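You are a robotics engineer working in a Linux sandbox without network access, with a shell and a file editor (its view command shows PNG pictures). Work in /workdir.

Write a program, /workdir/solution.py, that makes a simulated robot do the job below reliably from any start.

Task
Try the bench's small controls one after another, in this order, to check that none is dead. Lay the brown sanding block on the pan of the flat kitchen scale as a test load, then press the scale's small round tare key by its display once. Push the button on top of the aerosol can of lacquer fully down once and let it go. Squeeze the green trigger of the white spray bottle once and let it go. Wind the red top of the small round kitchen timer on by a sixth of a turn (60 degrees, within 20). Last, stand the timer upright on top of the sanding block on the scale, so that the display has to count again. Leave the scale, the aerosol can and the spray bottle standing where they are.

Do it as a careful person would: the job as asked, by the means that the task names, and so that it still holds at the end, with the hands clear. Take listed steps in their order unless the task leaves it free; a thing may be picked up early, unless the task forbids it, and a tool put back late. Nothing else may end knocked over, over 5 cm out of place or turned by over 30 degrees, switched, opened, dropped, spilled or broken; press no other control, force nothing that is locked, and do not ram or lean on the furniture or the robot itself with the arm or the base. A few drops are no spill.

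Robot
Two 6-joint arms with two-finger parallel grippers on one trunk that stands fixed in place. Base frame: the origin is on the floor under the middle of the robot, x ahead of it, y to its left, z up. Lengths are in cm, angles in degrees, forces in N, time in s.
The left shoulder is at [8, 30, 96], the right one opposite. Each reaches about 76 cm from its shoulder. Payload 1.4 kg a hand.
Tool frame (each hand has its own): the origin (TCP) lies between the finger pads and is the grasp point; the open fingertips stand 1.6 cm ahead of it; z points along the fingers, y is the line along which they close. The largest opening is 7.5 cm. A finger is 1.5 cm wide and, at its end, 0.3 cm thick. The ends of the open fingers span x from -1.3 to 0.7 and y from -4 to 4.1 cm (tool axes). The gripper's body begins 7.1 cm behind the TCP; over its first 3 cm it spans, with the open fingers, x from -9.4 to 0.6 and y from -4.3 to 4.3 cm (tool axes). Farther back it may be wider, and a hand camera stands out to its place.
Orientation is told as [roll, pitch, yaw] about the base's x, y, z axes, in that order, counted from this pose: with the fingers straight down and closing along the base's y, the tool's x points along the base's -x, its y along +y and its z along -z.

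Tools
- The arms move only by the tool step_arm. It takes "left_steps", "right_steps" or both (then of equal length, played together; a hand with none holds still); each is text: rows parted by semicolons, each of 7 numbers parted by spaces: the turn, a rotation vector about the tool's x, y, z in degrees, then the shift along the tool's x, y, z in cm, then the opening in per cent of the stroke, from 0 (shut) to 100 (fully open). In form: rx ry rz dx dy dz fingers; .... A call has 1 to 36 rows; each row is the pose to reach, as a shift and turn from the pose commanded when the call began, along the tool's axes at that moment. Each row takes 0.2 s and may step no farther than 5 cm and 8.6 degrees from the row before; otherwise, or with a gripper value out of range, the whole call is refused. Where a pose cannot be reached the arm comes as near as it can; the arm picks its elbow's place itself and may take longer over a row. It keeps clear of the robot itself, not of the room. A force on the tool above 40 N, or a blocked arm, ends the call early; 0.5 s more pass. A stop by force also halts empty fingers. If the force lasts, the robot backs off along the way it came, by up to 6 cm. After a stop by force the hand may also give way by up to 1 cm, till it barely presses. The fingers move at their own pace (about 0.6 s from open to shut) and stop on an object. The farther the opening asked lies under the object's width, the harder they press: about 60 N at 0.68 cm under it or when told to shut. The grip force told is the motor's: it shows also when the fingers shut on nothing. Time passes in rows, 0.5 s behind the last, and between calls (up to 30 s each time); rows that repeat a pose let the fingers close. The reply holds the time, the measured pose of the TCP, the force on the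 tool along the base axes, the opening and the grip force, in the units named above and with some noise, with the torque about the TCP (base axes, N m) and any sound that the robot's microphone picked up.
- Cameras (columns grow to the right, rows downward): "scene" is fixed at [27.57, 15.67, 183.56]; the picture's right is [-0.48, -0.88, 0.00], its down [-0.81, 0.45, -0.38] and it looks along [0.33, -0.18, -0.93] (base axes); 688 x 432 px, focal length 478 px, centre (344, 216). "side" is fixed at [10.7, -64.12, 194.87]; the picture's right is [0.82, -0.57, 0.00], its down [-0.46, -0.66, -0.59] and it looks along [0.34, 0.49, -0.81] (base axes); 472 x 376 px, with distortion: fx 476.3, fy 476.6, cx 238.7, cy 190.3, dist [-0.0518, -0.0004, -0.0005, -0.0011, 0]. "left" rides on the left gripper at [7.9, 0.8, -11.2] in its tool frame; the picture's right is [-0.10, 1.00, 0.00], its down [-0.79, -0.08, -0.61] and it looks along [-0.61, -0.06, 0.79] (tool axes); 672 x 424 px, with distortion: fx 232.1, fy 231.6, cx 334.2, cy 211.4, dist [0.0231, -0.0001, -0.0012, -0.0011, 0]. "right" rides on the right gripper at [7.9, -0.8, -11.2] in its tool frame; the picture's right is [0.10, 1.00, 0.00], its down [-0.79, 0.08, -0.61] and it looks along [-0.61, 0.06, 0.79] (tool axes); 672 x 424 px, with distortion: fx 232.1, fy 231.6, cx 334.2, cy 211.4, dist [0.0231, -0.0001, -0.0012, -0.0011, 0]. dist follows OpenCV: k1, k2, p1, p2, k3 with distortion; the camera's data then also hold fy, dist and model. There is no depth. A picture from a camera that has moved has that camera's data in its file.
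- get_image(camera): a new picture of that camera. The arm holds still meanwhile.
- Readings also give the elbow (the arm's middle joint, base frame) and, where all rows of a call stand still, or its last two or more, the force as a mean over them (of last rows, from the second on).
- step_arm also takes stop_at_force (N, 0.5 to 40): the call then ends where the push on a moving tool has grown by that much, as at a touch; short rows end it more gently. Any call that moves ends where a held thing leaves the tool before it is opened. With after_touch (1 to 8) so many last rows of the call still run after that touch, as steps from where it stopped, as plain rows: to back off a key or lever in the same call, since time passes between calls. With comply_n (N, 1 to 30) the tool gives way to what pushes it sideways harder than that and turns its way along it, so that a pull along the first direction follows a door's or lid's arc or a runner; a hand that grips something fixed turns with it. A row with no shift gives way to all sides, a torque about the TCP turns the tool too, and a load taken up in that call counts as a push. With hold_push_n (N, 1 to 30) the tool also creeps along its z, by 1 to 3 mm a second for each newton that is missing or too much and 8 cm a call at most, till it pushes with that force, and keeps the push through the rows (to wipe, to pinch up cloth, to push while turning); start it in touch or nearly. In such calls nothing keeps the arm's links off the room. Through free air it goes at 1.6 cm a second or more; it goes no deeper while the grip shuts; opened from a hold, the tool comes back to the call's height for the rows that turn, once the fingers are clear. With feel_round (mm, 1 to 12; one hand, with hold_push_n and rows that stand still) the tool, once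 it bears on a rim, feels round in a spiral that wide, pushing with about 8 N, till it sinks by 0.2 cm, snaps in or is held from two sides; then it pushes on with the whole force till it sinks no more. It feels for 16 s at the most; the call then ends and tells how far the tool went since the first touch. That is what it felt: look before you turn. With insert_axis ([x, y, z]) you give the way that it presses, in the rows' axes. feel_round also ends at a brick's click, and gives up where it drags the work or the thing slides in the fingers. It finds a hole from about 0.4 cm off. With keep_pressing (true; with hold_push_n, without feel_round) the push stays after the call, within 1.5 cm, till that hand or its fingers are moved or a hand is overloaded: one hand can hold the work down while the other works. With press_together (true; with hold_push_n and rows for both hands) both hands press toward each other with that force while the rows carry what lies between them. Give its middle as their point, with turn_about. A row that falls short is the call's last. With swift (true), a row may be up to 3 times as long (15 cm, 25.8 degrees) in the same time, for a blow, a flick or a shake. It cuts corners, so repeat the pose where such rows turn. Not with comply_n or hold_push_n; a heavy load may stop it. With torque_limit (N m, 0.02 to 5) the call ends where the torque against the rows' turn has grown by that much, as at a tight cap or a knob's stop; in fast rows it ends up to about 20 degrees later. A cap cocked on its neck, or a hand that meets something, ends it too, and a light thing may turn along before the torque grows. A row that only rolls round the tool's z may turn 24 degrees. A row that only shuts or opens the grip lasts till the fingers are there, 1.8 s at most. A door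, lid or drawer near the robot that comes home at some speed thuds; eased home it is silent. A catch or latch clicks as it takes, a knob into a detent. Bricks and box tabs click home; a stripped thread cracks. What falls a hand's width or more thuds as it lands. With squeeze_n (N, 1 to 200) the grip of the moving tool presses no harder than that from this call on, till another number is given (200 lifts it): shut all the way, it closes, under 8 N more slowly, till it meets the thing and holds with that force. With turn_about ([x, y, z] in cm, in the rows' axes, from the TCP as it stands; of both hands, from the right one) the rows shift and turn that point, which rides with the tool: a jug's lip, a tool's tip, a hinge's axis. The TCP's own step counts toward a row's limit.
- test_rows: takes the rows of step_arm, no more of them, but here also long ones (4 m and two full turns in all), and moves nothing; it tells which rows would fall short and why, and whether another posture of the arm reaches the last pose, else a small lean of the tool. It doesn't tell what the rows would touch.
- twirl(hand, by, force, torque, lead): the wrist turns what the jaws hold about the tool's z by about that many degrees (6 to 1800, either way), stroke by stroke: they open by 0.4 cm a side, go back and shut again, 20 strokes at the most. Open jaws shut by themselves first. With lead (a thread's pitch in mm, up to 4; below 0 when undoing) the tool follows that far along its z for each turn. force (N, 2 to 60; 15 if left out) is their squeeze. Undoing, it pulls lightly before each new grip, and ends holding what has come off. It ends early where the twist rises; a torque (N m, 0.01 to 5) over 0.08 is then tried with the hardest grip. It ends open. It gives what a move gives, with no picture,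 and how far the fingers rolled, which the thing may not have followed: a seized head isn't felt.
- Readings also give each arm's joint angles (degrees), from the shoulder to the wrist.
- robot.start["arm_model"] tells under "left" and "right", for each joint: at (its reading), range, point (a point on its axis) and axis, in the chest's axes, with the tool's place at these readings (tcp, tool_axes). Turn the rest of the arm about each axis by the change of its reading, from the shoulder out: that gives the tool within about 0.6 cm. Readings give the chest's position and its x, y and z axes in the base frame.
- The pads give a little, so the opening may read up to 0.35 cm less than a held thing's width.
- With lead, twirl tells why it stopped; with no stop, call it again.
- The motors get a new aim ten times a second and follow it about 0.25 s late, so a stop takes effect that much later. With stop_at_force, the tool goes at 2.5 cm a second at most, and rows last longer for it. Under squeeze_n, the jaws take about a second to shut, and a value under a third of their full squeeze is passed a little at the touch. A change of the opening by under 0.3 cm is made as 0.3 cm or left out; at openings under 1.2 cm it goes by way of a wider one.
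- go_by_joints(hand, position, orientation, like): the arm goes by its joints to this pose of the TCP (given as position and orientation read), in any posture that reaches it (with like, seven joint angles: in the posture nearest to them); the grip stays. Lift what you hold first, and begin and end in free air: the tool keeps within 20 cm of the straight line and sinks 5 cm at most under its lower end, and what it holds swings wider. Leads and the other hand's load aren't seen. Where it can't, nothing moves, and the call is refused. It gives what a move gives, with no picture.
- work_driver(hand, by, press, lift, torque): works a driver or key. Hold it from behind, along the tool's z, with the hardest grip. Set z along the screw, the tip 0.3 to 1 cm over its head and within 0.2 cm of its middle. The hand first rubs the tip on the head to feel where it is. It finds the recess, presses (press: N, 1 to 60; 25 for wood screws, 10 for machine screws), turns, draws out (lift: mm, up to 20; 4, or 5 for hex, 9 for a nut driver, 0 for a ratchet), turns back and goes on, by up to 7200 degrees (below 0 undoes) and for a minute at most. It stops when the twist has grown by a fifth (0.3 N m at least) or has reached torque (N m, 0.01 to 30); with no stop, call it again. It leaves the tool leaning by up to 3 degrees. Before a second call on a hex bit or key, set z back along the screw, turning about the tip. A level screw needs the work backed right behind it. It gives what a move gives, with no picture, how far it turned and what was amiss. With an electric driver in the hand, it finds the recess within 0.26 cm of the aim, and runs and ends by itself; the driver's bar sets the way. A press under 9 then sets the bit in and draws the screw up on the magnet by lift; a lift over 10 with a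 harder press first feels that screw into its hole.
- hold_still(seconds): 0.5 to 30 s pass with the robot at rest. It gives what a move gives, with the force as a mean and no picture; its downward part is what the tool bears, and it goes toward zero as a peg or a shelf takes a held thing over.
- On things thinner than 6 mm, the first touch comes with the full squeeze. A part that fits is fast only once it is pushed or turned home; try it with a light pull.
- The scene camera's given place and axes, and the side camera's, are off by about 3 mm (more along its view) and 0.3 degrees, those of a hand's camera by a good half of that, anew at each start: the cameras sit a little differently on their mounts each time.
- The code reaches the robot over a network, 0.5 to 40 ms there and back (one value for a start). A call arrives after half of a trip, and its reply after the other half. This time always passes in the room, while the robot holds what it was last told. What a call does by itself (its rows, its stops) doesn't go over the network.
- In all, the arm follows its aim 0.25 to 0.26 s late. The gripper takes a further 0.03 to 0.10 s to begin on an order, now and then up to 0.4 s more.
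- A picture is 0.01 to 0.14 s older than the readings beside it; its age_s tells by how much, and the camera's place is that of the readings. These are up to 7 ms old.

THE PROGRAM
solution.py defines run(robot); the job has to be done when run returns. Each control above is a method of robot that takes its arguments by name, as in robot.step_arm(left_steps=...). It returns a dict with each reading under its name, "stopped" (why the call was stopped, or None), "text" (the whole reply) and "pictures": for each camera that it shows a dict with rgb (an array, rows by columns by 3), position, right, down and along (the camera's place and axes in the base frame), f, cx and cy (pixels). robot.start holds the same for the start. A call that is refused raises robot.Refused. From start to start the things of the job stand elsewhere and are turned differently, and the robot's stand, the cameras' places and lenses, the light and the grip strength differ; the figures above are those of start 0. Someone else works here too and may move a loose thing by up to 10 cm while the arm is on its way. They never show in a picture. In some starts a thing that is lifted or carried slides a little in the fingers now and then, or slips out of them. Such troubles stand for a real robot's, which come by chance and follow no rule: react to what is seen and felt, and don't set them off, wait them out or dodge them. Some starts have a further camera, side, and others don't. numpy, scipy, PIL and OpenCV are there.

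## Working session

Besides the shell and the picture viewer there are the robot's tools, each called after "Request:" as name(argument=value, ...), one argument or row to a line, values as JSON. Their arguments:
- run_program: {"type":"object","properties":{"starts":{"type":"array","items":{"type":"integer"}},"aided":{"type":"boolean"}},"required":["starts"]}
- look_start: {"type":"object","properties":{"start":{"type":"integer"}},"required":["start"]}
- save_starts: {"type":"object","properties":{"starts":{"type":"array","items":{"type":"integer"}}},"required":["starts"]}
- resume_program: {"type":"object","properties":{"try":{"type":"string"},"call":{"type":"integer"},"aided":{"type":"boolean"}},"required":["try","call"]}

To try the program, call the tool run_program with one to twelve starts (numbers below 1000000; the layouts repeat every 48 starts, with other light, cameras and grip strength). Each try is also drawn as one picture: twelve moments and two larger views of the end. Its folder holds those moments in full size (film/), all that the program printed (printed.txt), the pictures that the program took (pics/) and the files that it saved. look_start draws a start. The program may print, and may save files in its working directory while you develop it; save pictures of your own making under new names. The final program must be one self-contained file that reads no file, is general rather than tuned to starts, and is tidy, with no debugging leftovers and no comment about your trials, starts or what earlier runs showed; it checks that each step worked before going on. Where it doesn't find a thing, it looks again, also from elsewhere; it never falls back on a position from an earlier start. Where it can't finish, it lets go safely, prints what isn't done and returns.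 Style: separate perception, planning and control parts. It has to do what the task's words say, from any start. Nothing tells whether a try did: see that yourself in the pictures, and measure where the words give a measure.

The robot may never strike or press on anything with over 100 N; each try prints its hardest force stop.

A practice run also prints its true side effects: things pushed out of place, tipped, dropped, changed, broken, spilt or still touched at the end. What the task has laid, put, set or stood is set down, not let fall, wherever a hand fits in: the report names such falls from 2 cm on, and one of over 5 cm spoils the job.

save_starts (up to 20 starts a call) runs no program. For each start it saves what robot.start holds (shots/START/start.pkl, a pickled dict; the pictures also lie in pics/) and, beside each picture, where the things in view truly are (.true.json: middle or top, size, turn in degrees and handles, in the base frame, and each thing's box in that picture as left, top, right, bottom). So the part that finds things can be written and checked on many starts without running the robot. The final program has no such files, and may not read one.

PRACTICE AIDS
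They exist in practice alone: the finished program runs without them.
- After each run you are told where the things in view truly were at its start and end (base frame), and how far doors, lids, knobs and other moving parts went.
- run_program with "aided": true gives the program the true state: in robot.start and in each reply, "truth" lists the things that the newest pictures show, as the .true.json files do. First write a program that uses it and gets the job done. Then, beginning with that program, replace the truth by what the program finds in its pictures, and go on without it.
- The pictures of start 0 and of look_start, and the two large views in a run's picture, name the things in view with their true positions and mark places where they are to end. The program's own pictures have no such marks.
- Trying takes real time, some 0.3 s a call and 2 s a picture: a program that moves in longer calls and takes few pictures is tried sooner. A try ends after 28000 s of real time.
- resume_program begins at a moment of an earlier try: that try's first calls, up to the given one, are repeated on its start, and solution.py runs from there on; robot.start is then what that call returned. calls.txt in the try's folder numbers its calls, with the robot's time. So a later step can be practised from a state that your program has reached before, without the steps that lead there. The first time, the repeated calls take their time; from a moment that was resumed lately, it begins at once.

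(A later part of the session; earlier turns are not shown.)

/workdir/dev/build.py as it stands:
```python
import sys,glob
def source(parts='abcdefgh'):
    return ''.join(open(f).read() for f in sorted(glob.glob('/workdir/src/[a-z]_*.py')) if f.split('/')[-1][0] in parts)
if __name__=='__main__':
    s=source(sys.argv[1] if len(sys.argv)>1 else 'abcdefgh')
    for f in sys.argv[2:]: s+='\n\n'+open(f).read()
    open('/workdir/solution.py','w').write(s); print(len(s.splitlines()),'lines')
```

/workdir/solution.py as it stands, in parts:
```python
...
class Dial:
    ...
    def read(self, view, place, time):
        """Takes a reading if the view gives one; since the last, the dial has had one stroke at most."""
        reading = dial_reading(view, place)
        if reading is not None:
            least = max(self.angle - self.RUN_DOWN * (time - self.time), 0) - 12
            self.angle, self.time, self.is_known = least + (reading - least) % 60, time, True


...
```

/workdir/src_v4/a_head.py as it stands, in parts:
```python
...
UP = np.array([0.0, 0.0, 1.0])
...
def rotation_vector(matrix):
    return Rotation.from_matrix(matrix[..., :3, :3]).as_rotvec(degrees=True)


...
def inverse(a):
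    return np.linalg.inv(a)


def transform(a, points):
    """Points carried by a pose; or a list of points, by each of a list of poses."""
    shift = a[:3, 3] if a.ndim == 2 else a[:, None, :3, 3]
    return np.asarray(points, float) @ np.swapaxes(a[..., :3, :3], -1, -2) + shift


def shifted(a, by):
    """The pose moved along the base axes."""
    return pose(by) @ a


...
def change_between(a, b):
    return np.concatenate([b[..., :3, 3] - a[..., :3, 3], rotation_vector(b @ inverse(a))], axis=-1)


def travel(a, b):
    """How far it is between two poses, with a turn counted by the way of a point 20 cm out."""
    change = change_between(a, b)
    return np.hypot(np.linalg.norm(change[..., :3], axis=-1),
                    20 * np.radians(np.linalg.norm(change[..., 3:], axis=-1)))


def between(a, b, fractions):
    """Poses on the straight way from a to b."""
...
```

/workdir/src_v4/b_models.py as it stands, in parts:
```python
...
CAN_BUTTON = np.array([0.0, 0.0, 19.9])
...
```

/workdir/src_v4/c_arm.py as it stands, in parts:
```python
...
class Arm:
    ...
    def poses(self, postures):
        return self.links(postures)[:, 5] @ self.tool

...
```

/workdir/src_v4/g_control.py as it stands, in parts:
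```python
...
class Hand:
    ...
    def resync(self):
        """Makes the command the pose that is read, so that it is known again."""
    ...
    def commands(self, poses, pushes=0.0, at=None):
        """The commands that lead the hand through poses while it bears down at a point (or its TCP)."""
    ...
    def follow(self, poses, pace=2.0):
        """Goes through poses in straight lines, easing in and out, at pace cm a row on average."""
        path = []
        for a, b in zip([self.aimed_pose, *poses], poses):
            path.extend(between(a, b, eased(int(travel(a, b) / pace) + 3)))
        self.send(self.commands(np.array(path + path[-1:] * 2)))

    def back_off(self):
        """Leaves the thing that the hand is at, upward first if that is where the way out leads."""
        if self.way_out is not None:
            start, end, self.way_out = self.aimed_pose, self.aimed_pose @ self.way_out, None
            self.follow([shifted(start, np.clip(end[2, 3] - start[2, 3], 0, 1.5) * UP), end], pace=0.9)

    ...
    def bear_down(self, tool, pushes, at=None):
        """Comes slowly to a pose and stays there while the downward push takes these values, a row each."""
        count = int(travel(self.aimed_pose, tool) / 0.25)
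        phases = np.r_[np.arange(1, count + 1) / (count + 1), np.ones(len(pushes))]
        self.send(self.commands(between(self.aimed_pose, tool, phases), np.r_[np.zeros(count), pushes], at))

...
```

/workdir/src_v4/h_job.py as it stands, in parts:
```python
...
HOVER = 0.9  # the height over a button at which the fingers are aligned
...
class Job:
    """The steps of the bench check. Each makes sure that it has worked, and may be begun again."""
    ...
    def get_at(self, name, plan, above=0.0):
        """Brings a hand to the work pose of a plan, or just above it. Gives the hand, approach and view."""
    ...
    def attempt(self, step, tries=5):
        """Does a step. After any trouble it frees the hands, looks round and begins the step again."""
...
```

```bash
cd /workdir; cat runs/043_start61/printed.txt runs/043_start74/printed.txt | cut -c1-420; echo; cut -c1-330 runs/044_start74/printed.txt | head -40
```

```text
X 8.5 lag19 17.302215519353876
ease t47.2 now 0.15 bz [60.0, -23.0, 99.0] tilt 0 F [-2.6, -0.3, 8.1] d [ 0.89  0.06 -0.11] {'stopped': None, 'heard': 'click'}
hp t65.2 now 0.3 bz [60.4, -23.0, 98.9] tilt 1 F [-1.6, 0.1, 12.5] d [1.08 0.17 0.15] {'stopped': None, 'heard': 'click'}
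  after t66.2 now 0.3 bz [60.4, -23.0, 98.9] tilt 1 F [-1.0, 0.4, 13.2] d [1.08 0.09 0.19] {'stopped': None}
hpk t86.9 now 0.29 bz [60.4, -23.0, 98.9] tilt 1 F [-3.0, -0.3, 13.2] d [1.08 0.16 0.21] {'stopped': None, 'heard': 'click'}
  after t87.9 now 0.3 bz [60.5, -23.0, 98.9] tilt 1 F [-2.2, 1.5, 13.6] d [1.18 0.17 0.22] {'stopped': None}
hp19 t107.0 now -0.0 bz [60.0, -23.0, 99.2] tilt 0 F [-6.2, -2.7, 3.4] d [ 0.28 -0.16 -0.05] {'stopped': 'stopped in row 11 (right hand): the arm was blocked (hand on something outside); the commanded pose is now the measured one', 'heard': 'click', 'stops so far': 1, 'stopped in row 11 (right hand)': 'the arm was blocked (hand on something outside); the commanded pose is now the measured one'}
  after t108.0 now -0.0 bz [60.1, -23.0, 99.2] tilt 0 F [-5.3, -1.4, 0.7] d [ 0.32 -0.1  -0.  ] {'stopped': None, 'stops so far': 1}
sf t129.5 now 0.0 bz [60.0, -23.0, 99.2] tilt 0 F [-3.6, -0.9, 2.0] d [ 0.39  0.24 -0.14] {'stopped': "stopped in row 7 (right hand): the force on the tool changed by as much as was asked; the commanded pose now lies on the row's line, as far along as the tool got", 'heard': 'click', 'stops so far': 1, 'stopped in row 7 (right hand)': "the force on the tool changed by as much as was asked; the commanded pose now lies
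  after t130.5 now -0.0 bz [60.0, -23.0, 99.2] tilt 0 F [-2.9, -1.6, 0.2] d [ 0.35  0.25 -0.12] {'stopped': None, 'stops so far': 1}
X 7.75 lag19 18.61494308661476
ease t51.6 now 0.1 bz [70.0, -13.0, 99.1] tilt 0 F [5.8, 3.7, 5.9] d [ 0.77  0.34 -0.04] {'stopped': None, 'heard': 'click'}
hp t70.7 now 0.27 bz [70.3, -13.0, 98.9] tilt 1 F [-6.8, -1.9, 12.2] d [1.17 0.29 0.15] {'stopped': None, 'heard': 'click'}
  after t71.7 now 0.27 bz [70.3, -13.0, 98.9] tilt 1 F [-5.3, 0.1, 12.1] d [1.17 0.29 0.15] {'stopped': None}
hpk t92.9 now -0.0 bz [70.1, -13.0, 99.2] tilt 0 F [-2.1, -0.7, 0.6] d [0.02 0.28 0.19] {'stopped': 'stopped in row 17 (right hand): the arm was blocked (hand on something outside); the commanded pose is now the measured one', 'heard': 'click', 'stops so far': 1, 'stopped in row 17 (right hand)': 'the arm was blocked (hand on something outside); the commanded pose is now the measured one'}
  after t93.9 now -0.0 bz [70.0, -13.0, 99.2] tilt 0 F [-2.0, 0.3, 0.6] d [0.09 0.27 0.18] {'stopped': None, 'stops so far': 1}
hp19 t113.3 now 0.01 bz [70.0, -13.0, 99.1] tilt 0 F [-11.4, -4.7, 2.7] d [ 0.25  0.13 -0.15] {'stopped': 'stopped in row 9 (right hand): the arm was blocked (hand on something outside); the commanded pose is now the measured one', 'heard': 'click', 'stops so far': 2, 'stopped in row 9 (right hand)': 'the arm was blocked (hand on something outside); the commanded pose is now the measured one'}
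  after t114.3 now -0.0 bz [70.0, -13.0, 99.2] tilt 0 F [-9.4, -4.5, 1.0] d [ 0.28  0.15 -0.15] {'stopped': None, 'stops so far': 2}
sf t133.8 now -0.0 bz [70.0, -13.0, 99.2] tilt 0 F [-2.6, -0.4, 0.8] d [0.23 0.1  0.  ] {'stopped': "stopped in row 4 (right hand): the force on the tool changed by as much as was asked; the commanded pose now lies on the row's line, as far along as the tool got", 'heard': 'click', 'stops so far': 2, 'stopped in row 4 (right hand)': "the force on the tool changed by as much as was asked; the commanded pose now lies o
  after t134.8 now -0.0 bz [70.0, -13.0, 99.2] tilt 0 F [-3.1, -1.5, -0.5] d [ 0.26  0.09 -0.  ] {'stopped': None, 'stops so far': 2}

n3 H30 F15.0 dt1.8 t46.8 now 0.18 bz [69.6, -13.1, 99.0] tilt 1 F [6.7, 2.9, 7.5] d [ 1.12 -0.31 -0.36] {'stopped': None, 'heard': 'click'}
[-0.21 -0.1  -0.97] time_s: 46.8
left_position: [31.63, 36.48, 108.59]
left_orientation: [-0.7, -46.5, -21.8]
left_ft_force: [0.8, -1.5, -0.7]
left_ft_torque: [0.02, -0.02, 0.03]
left_opening: 7.51
left_grip_force: 0.0
left_joint angles: [-30.0, -21.3, 0.0, 104.5, 64.3, 54.8, -41.5]
left_elbow: [-0.61, 26.21, 120.59]
right_position: [70.23, -13.92, 101.18]
right_orientation: [-46.7, -81.5, 21.8]
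right_ft_force: [6.7, 2.9, 7.5]
right_ft_torque: [0.11, 0.09, -0.11]
right_opening: 0.0
right_grip_force: 0.4
right_joint angles: [25.1, 52.1, 0.0, 60.4, -13.4, 140.0, 0.8]
right_elbow: [26.7, -20.3, 112.21]
right joints allow a turn about the tool's z of: [120.0, -120.0]
chest position: [-0.01, 0.01, 96.02]
chest axes: [[1.0, 0.0, 0.0002], [0.0, 1.0, -0.0001], [-0.0002, 0.0001, 1.0]]
heard: click
  after t47.8 now 0.16 bz [69.5, -13.2, 99.1] tilt 1 F [5.0, 2.5, 7.8] d [ 1.15 -0.35 -0.39] {'stopped': None}
   
n6 H30 F15.0 dt2.9 t66.0 now -0.0 bz [69.8, -13.1, 99.2] tilt 1 F [-2.0, -0.3, 0.1] d [ 0.26 -0.57 -0.67] {'stopped': 'stopped in row 9 (right hand): the arm was blocked (hand on something outside); the commanded pose is now the measured one', 'heard': 'click', 'stops so far': 1, 'stopped in row 9 (right hand)': 'the arm was blo
   
n10 H30 F15.0 dt3.6 t86.0 now -0.0 bz [69.6, -13.2, 99.2] tilt 1 F [-1.7, -0.5, 1.1] d [-0.1  -1.02 -1.21] {'stopped': 'stopped in row 13 (right hand): the arm was blocked (hand on something outside); the commanded pose is now the measured one', 'heard': 'click', 'stops so far': 2, 'stopped in row 13 (right hand)': 'the arm was 
   
n15 H30 F15.0 dt4.7 t107.1 now -0.0 bz [70.3, -12.8, 99.2] tilt 1 F [-3.2, -0.7, 0.5] d [ 0.24 -0.97 -1.27] {'stopped': 'stopped in row 18 (right hand): the arm was blocked (hand on something outside); the commanded pose is now the measured one', 'heard': 'click', 'stops so far': 3, 'stopped in row 18 (right hand)': 'the arm was
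   
n25 H30 F15.0 dt6.6 t130.2 now -0.0 bz [69.4, -13.3, 99.2] tilt 2 F [-2.1, 0.2, 1.6] d [-0.17 -1.08 -1.3 ] {'stopped': 'stopped in row 28 (right hand): the arm was blocked (hand on something outside); the commanded pose is now the measured one', 'heard': 'click', 'stops so far': 4, 'stopped in row 28 (right hand)': 'the arm was 
   
n25 H20 F14.2 dt6.1 t152.9 now -0.0 bz [69.6, -13.2, 99.2] tilt 1 F [-2.9, -0.6, 0.7] d [-0.09 -1.39 -1.54] {'stopped': 'stopped in row 25 (right hand): the arm was blocked (hand on something outside); the commanded pose is now the measured one', 'heard': 'click', 'stops so far': 5, 'stopped in row 25 (right hand)': 'the arm was
   
```

```bash
cd /workdir; cat > dev/can9.py <<'EOF'
def _raw(s,commands,**opt):
    rows=[s.command]
    for c in commands:
        ch=change_between(*s.arm.poses([rows[-1],c])); n=1+int(max(np.linalg.norm(ch[:3])/4.5,np.linalg.norm(ch[3:])/7))
        rows.extend(np.linspace(rows[-1],c,n+1)[1:])
    chunk=np.array(rows[1:]); steps=inverse(s.arm.poses(s.command))@s.arm.poses(chunk)
    table=np.c_[rotation_vector(steps),steps[:,:3,3],np.full(len(steps),s.fingers)]
    r=s.robot.step_arm(**{s.name+'_steps':';'.join(' '.join('%.3f'%v for v in row) for row in table)},**opt)
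    s.readings.update(r); s.command=chunk[-1]
    return r
def _run(robot):
    job=Job(robot); job.attempt(job.find_things)
    for X in (9,10,11,12,13,14,16):
        hand,ap,_=job.get_at('can',plan_button,HOVER); P=job.places['can']; W=P@ap.work; at=transform(P,CAN_BUTTON)
        pushes=[1,2,2.5,2.5,2.5,8,12,16,19,19,19,19,19,max(X,15),X]
        count=int(travel(hand.aimed_pose,W)/.25); ph=np.r_[np.arange(1,count+1)/(count+1),np.ones(len(pushes))]
        cm=hand.commands(between(hand.aimed_pose,W,ph),np.r_[np.zeros(count),pushes],at); t0=hand.readings['time_s']
        r=_raw(hand,cm); b=_TRUTH['lacquer spray button']; c=_TRUTH['lacquer spray can']
        ch=change_between(*hand.arm.poses([hand.reading,hand.command])); ex=change_between(*hand.arm.poses([hand.aim,hand.command]))
        print('X',X,'dt%.1f'%(r['time_s']-t0),'now',b['now'],'tilt',c['tilt'],'Fz',r[hand.name+'_ft_force'][2],'lag %.1fcm %.1fdeg'%(np.linalg.norm(ch[:3]),np.linalg.norm(ch[3:])),'asked %.1fcm %.1fdeg'%(np.linalg.norm(ex[:3]),np.linalg.norm(ex[3:])),'dq',(hand.command-hand.reading).round(0),r.get('heard'),(r['stopped'] or '')[:50])
        if r['stopped']: hand.resync(); hand.follow([shifted(W,HOVER*UP)],pace=.7)
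        else: hand.bear_down(W,[X-4,4,2,2,2],at)
        hand.back_off()
EOF
python3 dev/build.py abcdefgh dev/wrap.py dev/can9.py
```

```text
1833 lines
```

Request:
run_program(
  starts=[61,74,138],
  aided=true,
)

```text
start 61: the program ran to its end; ended at 166 s after 79 calls; force stops 0; side effects: none; picture: runs/049_start61/film.png
truly, at the start (base frame, cm): sanding block middle [45.8, 10.2, 81.5], turned -172.0 degrees; kitchen scale pan top [51.8, -5.0, 81.8], turned -90.0 degrees; kitchen scale tare button middle [41.4, -10.5, 81.9], slid to -0.0 (shut 0.0, open 0.2); lacquer spray button middle [60.0, -23.0, 99.2], slid to -0.0 (shut 0.0, open 0.3); spray bottle trigger middle [45.0, -34.9, 102.5], turned to -0.0 degrees (shut 0.0, open 20.0); dial middle [58.4, 26.0, 84.8], turned to 0.0 degrees (shut 0.0, open 355.0); kitchen timer middle [58.4, 26.0, 81.7], turned -75.0 degrees; rubber stamp middle [43.0, 20.0, 83.9], turned -90.0 degrees; spray bottle middle [45.0, -31.3, 93.5], turned 90.0 degrees; middle table drawer middle [56.1, 45.0, 70.1], slid to 0.0 (shut 0.0, open 32.0); kitchen scale middle [50.0, -5.0, 80.9], turned -90.0 degrees; lacquer spray can middle [60.0, -23.0, 89.0], turned -90.0 degrees; right table drawer middle [56.1, -5.5, 70.1], slid to 0.0 (shut 0.0, open 32.0); paint can key middle [65.0, 54.8, 80.3], turned -78.0 degrees
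truly, at the end (base frame, cm): sanding block middle [45.8, 10.2, 81.5], turned -172.0 degrees; kitchen scale pan top [51.8, -5.0, 81.8], turned -90.0 degrees; kitchen scale tare button middle [41.4, -10.5, 81.9], slid to -0.0 (shut 0.0, open 0.2); lacquer spray button middle [60.0, -23.0, 99.2], slid to -0.0 (shut 0.0, open 0.3); spray bottle trigger middle [45.0, -34.9, 102.5], turned to -0.0 degrees (shut 0.0, open 20.0); dial middle [58.4, 26.0, 84.8], turned to 0.0 degrees (shut 0.0, open 355.0); kitchen timer middle [58.4, 26.0, 81.7], turned -75.0 degrees; lacquer spray can middle [60.0, -23.0, 89.0], turned -90.0 degrees; spray bottle middle [45.0, -31.3, 93.5], turned 90.0 degrees; kitchen scale middle [50.0, -5.0, 80.9], turned -90.0 degrees; rubber stamp middle [43.0, 20.0, 83.9], turned -90.0 degrees; right table drawer middle [56.1, -5.5, 70.1], slid to 0.0 (shut 0.0, open 32.0); black plaque middle [95.0, -19.9, 82.7], turned -92.0 degrees
truly, parts that move: kitchen scale tare button slides from 0 (shut) to 2 (open) mm: -0 at the start, -0 to -0 on the way, -0 at the end; lacquer spray button slides from 0 (shut) to 3 (open) mm: -0 at the start, -0 to 2 on the way, -0 at the end; spray bottle trigger turns from 0 (shut) to 20 (open) degrees: -0 at the start, -0 to -0 on the way, -0 at the end; dial turns from 0 (shut) to 355 (open) degrees: 0 at the start, 0 to 0 on the way, 0 at the end; middle table drawer slides from 0 (shut) to 320 (open) mm: 0 at the start, 0 to 0 on the way, 0 at the end; right table drawer slides from 0 (shut) to 320 (open) mm: 0 at the start, 0 to 0 on the way, 0 at the end
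X 9 dt5.2 now 0.17 tilt 0 Fz 8.3 lag 8.7cm 16.0deg asked 9.6cm 16.6deg dq [ 0.  3.  3. 10.  0.  0.] click 
X 10 dt5.3 now 0.2 tilt 0 Fz 10.9 lag 9.7cm 17.7deg asked 10.6cm 18.7deg dq [-0.  4.  3. 11.  0.  0.] click 
X 11 dt5.8 now -0.0 tilt 0 Fz 1.0 lag 11.4cm 21.1deg asked 11.6cm 20.5deg dq [-0.  4.  3. 13. -0. -0.] click stopped in row 23 (right hand): the arm was blocke
X 12 dt5.6 now -0.0 tilt 0 Fz 1.6 lag 12.7cm 24.4deg asked 12.5cm 22.2deg dq [-0.  5.  3. 16.  0. -0.] click stopped in row 22 (right hand): the arm was blocke
X 13 dt5.6 now -0.0 tilt 0 Fz 0.8 lag 13.6cm 25.5deg asked 13.5cm 24.0deg dq [-0.  5.  4. 17.  0. -0.] click stopped in row 22 (right hand): the arm was blocke
X 14 dt5.6 now -0.0 tilt 0 Fz 1.1 lag 14.4cm 27.0deg asked 14.5cm 25.8deg dq [-0.  5.  4. 18. -0. -0.] click stopped in row 22 (right hand): the arm was blocke
X 16 dt5.3 now -0.0 tilt 0 Fz 2.8 lag 16.4cm 31.0deg asked 16.2cm 29.2deg dq [ 0.  6.  5. 20. -0. -0.] click stopped in row 21 (right hand): the arm was blocke

start 74: the program ran to its end; ended at 180 s after 95 calls; force stops 0; side effects: none; picture: runs/049_start74/film.png
truly, at the start (base frame, cm): sanding block middle [55.4, 19.1, 81.5], turned 168.0 degrees; kitchen scale pan top [61.8, 5.0, 81.8], turned -90.0 degrees; kitchen scale tare button middle [51.4, -0.5, 81.9], slid to -0.0 (shut 0.0, open 0.2); lacquer spray button middle [70.0, -13.0, 99.2], slid to -0.0 (shut 0.0, open 0.3); spray bottle trigger middle [55.0, -24.9, 102.5], turned to -0.0 degrees (shut 0.0, open 20.0); dial middle [62.5, 37.8, 84.8], turned to 0.0 degrees (shut 0.0, open 355.0); kitchen timer middle [62.5, 37.8, 81.7], turned -147.0 degrees; rubber stamp middle [53.0, 30.0, 83.9], turned -90.0 degrees; spray bottle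 middle [55.0, -21.3, 93.5], turned 90.0 degrees; kitchen scale middle [60.0, 5.0, 80.9], turned -90.0 degrees; lacquer spray can middle [70.0, -13.0, 89.0], turned -90.0 degrees; middle table drawer middle [66.1, 55.0, 70.1], slid to 0.0 (shut 0.0, open 32.0); right table drawer middle [66.1, 4.5, 70.1], slid to 0.0 (shut 0.0, open 32.0)
truly, at the end (base frame, cm): sanding block middle [55.4, 19.1, 81.5], turned 168.0 degrees; kitchen scale pan top [61.8, 5.0, 81.8], turned -90.0 degrees; kitchen scale tare button middle [51.4, -0.5, 81.9], slid to -0.0 (shut 0.0, open 0.2); lacquer spray button middle [70.0, -13.0, 99.2], slid to -0.0 (shut 0.0, open 0.3); spray bottle trigger middle [55.0, -24.9, 102.5], turned to -0.0 degrees (shut 0.0, open 20.0); dial middle [62.5, 37.8, 84.8], turned to 0.0 degrees (shut 0.0, open 355.0); kitchen timer middle [62.5, 37.8, 81.7], turned -147.0 degrees; lacquer spray can middle [70.0, -13.0, 89.0], turned -90.0 degrees; spray bottle middle [55.0, -21.3, 93.5], turned 90.0 degrees; kitchen scale middle [60.0, 5.0, 80.9], turned -90.0 degrees; rubber stamp middle [53.0, 30.0, 83.9], turned -90.0 degrees; right table drawer middle [66.1, 4.5, 70.1], slid to 0.0 (shut 0.0, open 32.0); black plaque middle [105.0, -9.9, 82.7], turned -92.0 degrees
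truly, parts that move: kitchen scale tare button slides from 0 (shut) to 2 (open) mm: -0 at the start, -0 to -0 on the way, -0 at the end; lacquer spray button slides from 0 (shut) to 3 (open) mm: -0 at the start, -0 to 2.2 on the way, -0 at the end; spray bottle trigger turns from 0 (shut) to 20 (open) degrees: -0 at the start, -0 to -0 on the way, -0 at the end; dial turns from 0 (shut) to 355 (open) degrees: 0 at the start, 0 to 0 on the way, 0 at the end; middle table drawer slides from 0 (shut) to 320 (open) mm: 0 at the start, 0 to 0 on the way, 0 at the end; right table drawer slides from 0 (shut) to 320 (open) mm: 0 at the start, 0 to 0 on the way, 0 at the end
X 9 dt4.4 now 0.13 tilt 0 Fz 7.3 lag 8.5cm 15.1deg asked 9.6cm 15.4deg dq [-0.  4.  1.  9.  0. -0.] click 
X 10 dt4.7 now 0.12 tilt 0 Fz 7.9 lag 8.9cm 15.2deg asked 9.9cm 16.9deg dq [-0.  4.  2.  9.  0. -0.] click 
X 11 dt4.6 now 0.22 tilt 0 Fz 10.4 lag 10.8cm 18.0deg asked 12.1cm 19.7deg dq [-0.  5.  3. 10. -0.  0.] click 
X 12 dt5.0 now -0.0 tilt 0 Fz 0.9 lag 13.1cm 21.8deg asked 13.1cm 21.4deg dq [-0.  6.  4. 13. -0.  1.] click stopped in row 19 (right hand): the arm was blocke
X 13 dt5.1 now -0.0 tilt 0 Fz -0.1 lag 14.2cm 24.8deg asked 14.1cm 23.2deg dq [-0.  6.  3. 15. -1.  0.] click stopped in row 20 (right hand): the arm was blocke
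X 14 dt5.0 now -0.0 tilt 0 Fz 0.4 lag 15.0cm 25.0deg asked 15.2cm 24.9deg dq [-0.  6.  5. 14. -1.  1.] click stopped in row 19 (right hand): the arm was blocke
X 16 dt4.9 now -0.0 tilt 0 Fz 0.3 lag 16.8cm 29.3deg asked 17.1cm 28.3deg dq [-0.  7.  4. 18. -1.  0.] click stopped in row 19 (right hand): the arm was blocke

start 138: the program ran to its end; ended at 186 s after 95 calls; force stops 0; side effects: none; picture: runs/049_start138/film.png
truly, at the start (base frame, cm): sanding block middle [48.0, 9.0, 81.5], turned -90.0 degrees; kitchen scale pan top [56.8, -5.0, 81.8], turned -90.0 degrees; kitchen scale tare button middle [46.4, -10.5, 81.9], slid to -0.0 (shut 0.0, open 0.2); lacquer spray button middle [65.0, -23.0, 99.2], slid to -0.0 (shut 0.0, open 0.3); spray bottle trigger middle [50.0, -34.9, 102.5], turned to -0.0 degrees (shut 0.0, open 20.0); dial middle [71.6, 12.5, 84.8], turned to 0.0 degrees (shut 0.0, open 355.0); kitchen timer middle [71.6, 12.5, 81.7], turned -108.0 degrees; rubber stamp middle [48.0, 20.0, 83.9], turned -90.0 degrees; spray bottle middle [50.0, -31.3, 93.5], turned 90.0 degrees; middle table drawer middle [61.1, 45.0, 70.1], slid to 0.0 (shut 0.0, open 32.0); lacquer spray can middle [65.0, -23.0, 89.0], turned -90.0 degrees; kitchen scale middle [55.0, -5.0, 80.9], turned -90.0 degrees; paint can key middle [70.0, 54.8, 80.3], turned -78.0 degrees; right table drawer middle [61.1, -5.5, 70.1], slid to 0.0 (shut 0.0, open 32.0)
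truly, at the end (base frame, cm): sanding block middle [48.0, 9.0, 81.5], turned -90.0 degrees; kitchen scale pan top [56.8, -5.0, 81.8], turned -90.0 degrees; kitchen scale tare button middle [46.4, -10.5, 81.9], slid to -0.0 (shut 0.0, open 0.2); lacquer spray button middle [65.0, -23.0, 99.2], slid to -0.0 (shut 0.0, open 0.3); spray bottle trigger middle [50.0, -34.9, 102.5], turned to -0.0 degrees (shut 0.0, open 20.0); dial middle [71.6, 12.5, 84.8], turned to 0.0 degrees (shut 0.0, open 355.0); kitchen timer middle [71.6, 12.5, 81.7], turned -108.0 degrees; lacquer spray can middle [65.0, -23.0, 89.0], turned -90.0 degrees; spray bottle middle [50.0, -31.3, 93.5], turned 90.0 degrees; kitchen scale middle [55.0, -5.0, 80.9], turned -90.0 degrees; rubber stamp middle [48.0, 20.0, 83.9], turned -90.0 degrees; right table drawer middle [61.1, -5.5, 70.1], slid to 0.0 (shut 0.0, open 32.0); black plaque middle [100.0, -19.9, 82.7], turned -92.0 degrees
truly, parts that move: kitchen scale tare button slides from 0 (shut) to 2 (open) mm: -0 at the start, -0 to -0 on the way, -0 at the end; lacquer spray button slides from 0 (shut) to 3 (open) mm: -0 at the start, -0 to -0 on the way, -0 at the end; spray bottle trigger turns from 0 (shut) to 20 (open) degrees: -0 at the start, -0 to -0 on the way, -0 at the end; dial turns from 0 (shut) to 355 (open) degrees: 0 at the start, 0 to 0 on the way, 0 at the end; middle table drawer slides from 0 (shut) to 320 (open) mm: 0 at the start, 0 to 0 on the way, 0 at the end; right table drawer slides from 0 (shut) to 320 (open) mm: 0 at the start, 0 to 0 on the way, 0 at the end
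X 9 dt5.7 now -0.0 tilt 0 Fz 0.2 lag 10.7cm 19.5deg asked 10.5cm 17.0deg dq [-0.  4.  3. 13. -0. -0.] click stopped in row 23 (right hand): the arm was blocke
X 10 dt5.8 now -0.0 tilt 0 Fz -0.2 lag 11.4cm 21.0deg asked 11.5cm 18.9deg dq [ 0.  4.  3. 14. -1. -0.] click stopped in row 23 (right hand): the arm was blocke
X 11 dt5.8 now -0.0 tilt 0 Fz 0.1 lag 13.4cm 23.9deg asked 13.1cm 21.5deg dq [-0.  5.  3. 16. -1. -1.] click stopped in row 23 (right hand): the arm was blocke
X 12 dt5.6 now -0.0 tilt 0 Fz -0.2 lag 13.4cm 23.8deg asked 13.6cm 22.7deg dq [-0.  5.  4. 15. -0. -0.] click stopped in row 22 (right hand): the arm was blocke
X 13 dt5.6 now -0.0 tilt 0 Fz -0.5 lag 15.2cm 26.8deg asked 15.2cm 25.3deg dq [-0.  6.  4. 17. -0. -0.] click stopped in row 22 (right hand): the arm was blocke
X 14 dt5.6 now -0.0 tilt 0 Fz 0.4 lag 16.2cm 28.6deg asked 16.4cm 27.2deg dq [-0.  6.  4. 18. -1. -0.] click stopped in row 22 (right hand): the arm was blocke
X 16 dt5.3 now 0.0 tilt 0 Fz 0.3 lag 18.3cm 32.4deg asked 18.6cm 30.9deg dq [-0.  7.  4. 21. -1. -0.] click stopped in row 21 (right hand): the arm was blocke
```

```bash
cd /workdir; cp out/final_v6.py solution.py; cmp solution.py runs/048_start147/solution.py && echo "same as the version of run 048"; grep -cE "_TRUTH|pickle|open\(" solution.py; python3 -m pyflakes solution.py 2>/dev/null; python3 -c "import ast;ast.parse(open('solution.py').read());print('ok')"
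```

```text
same as the version of run 048
0
ok
```

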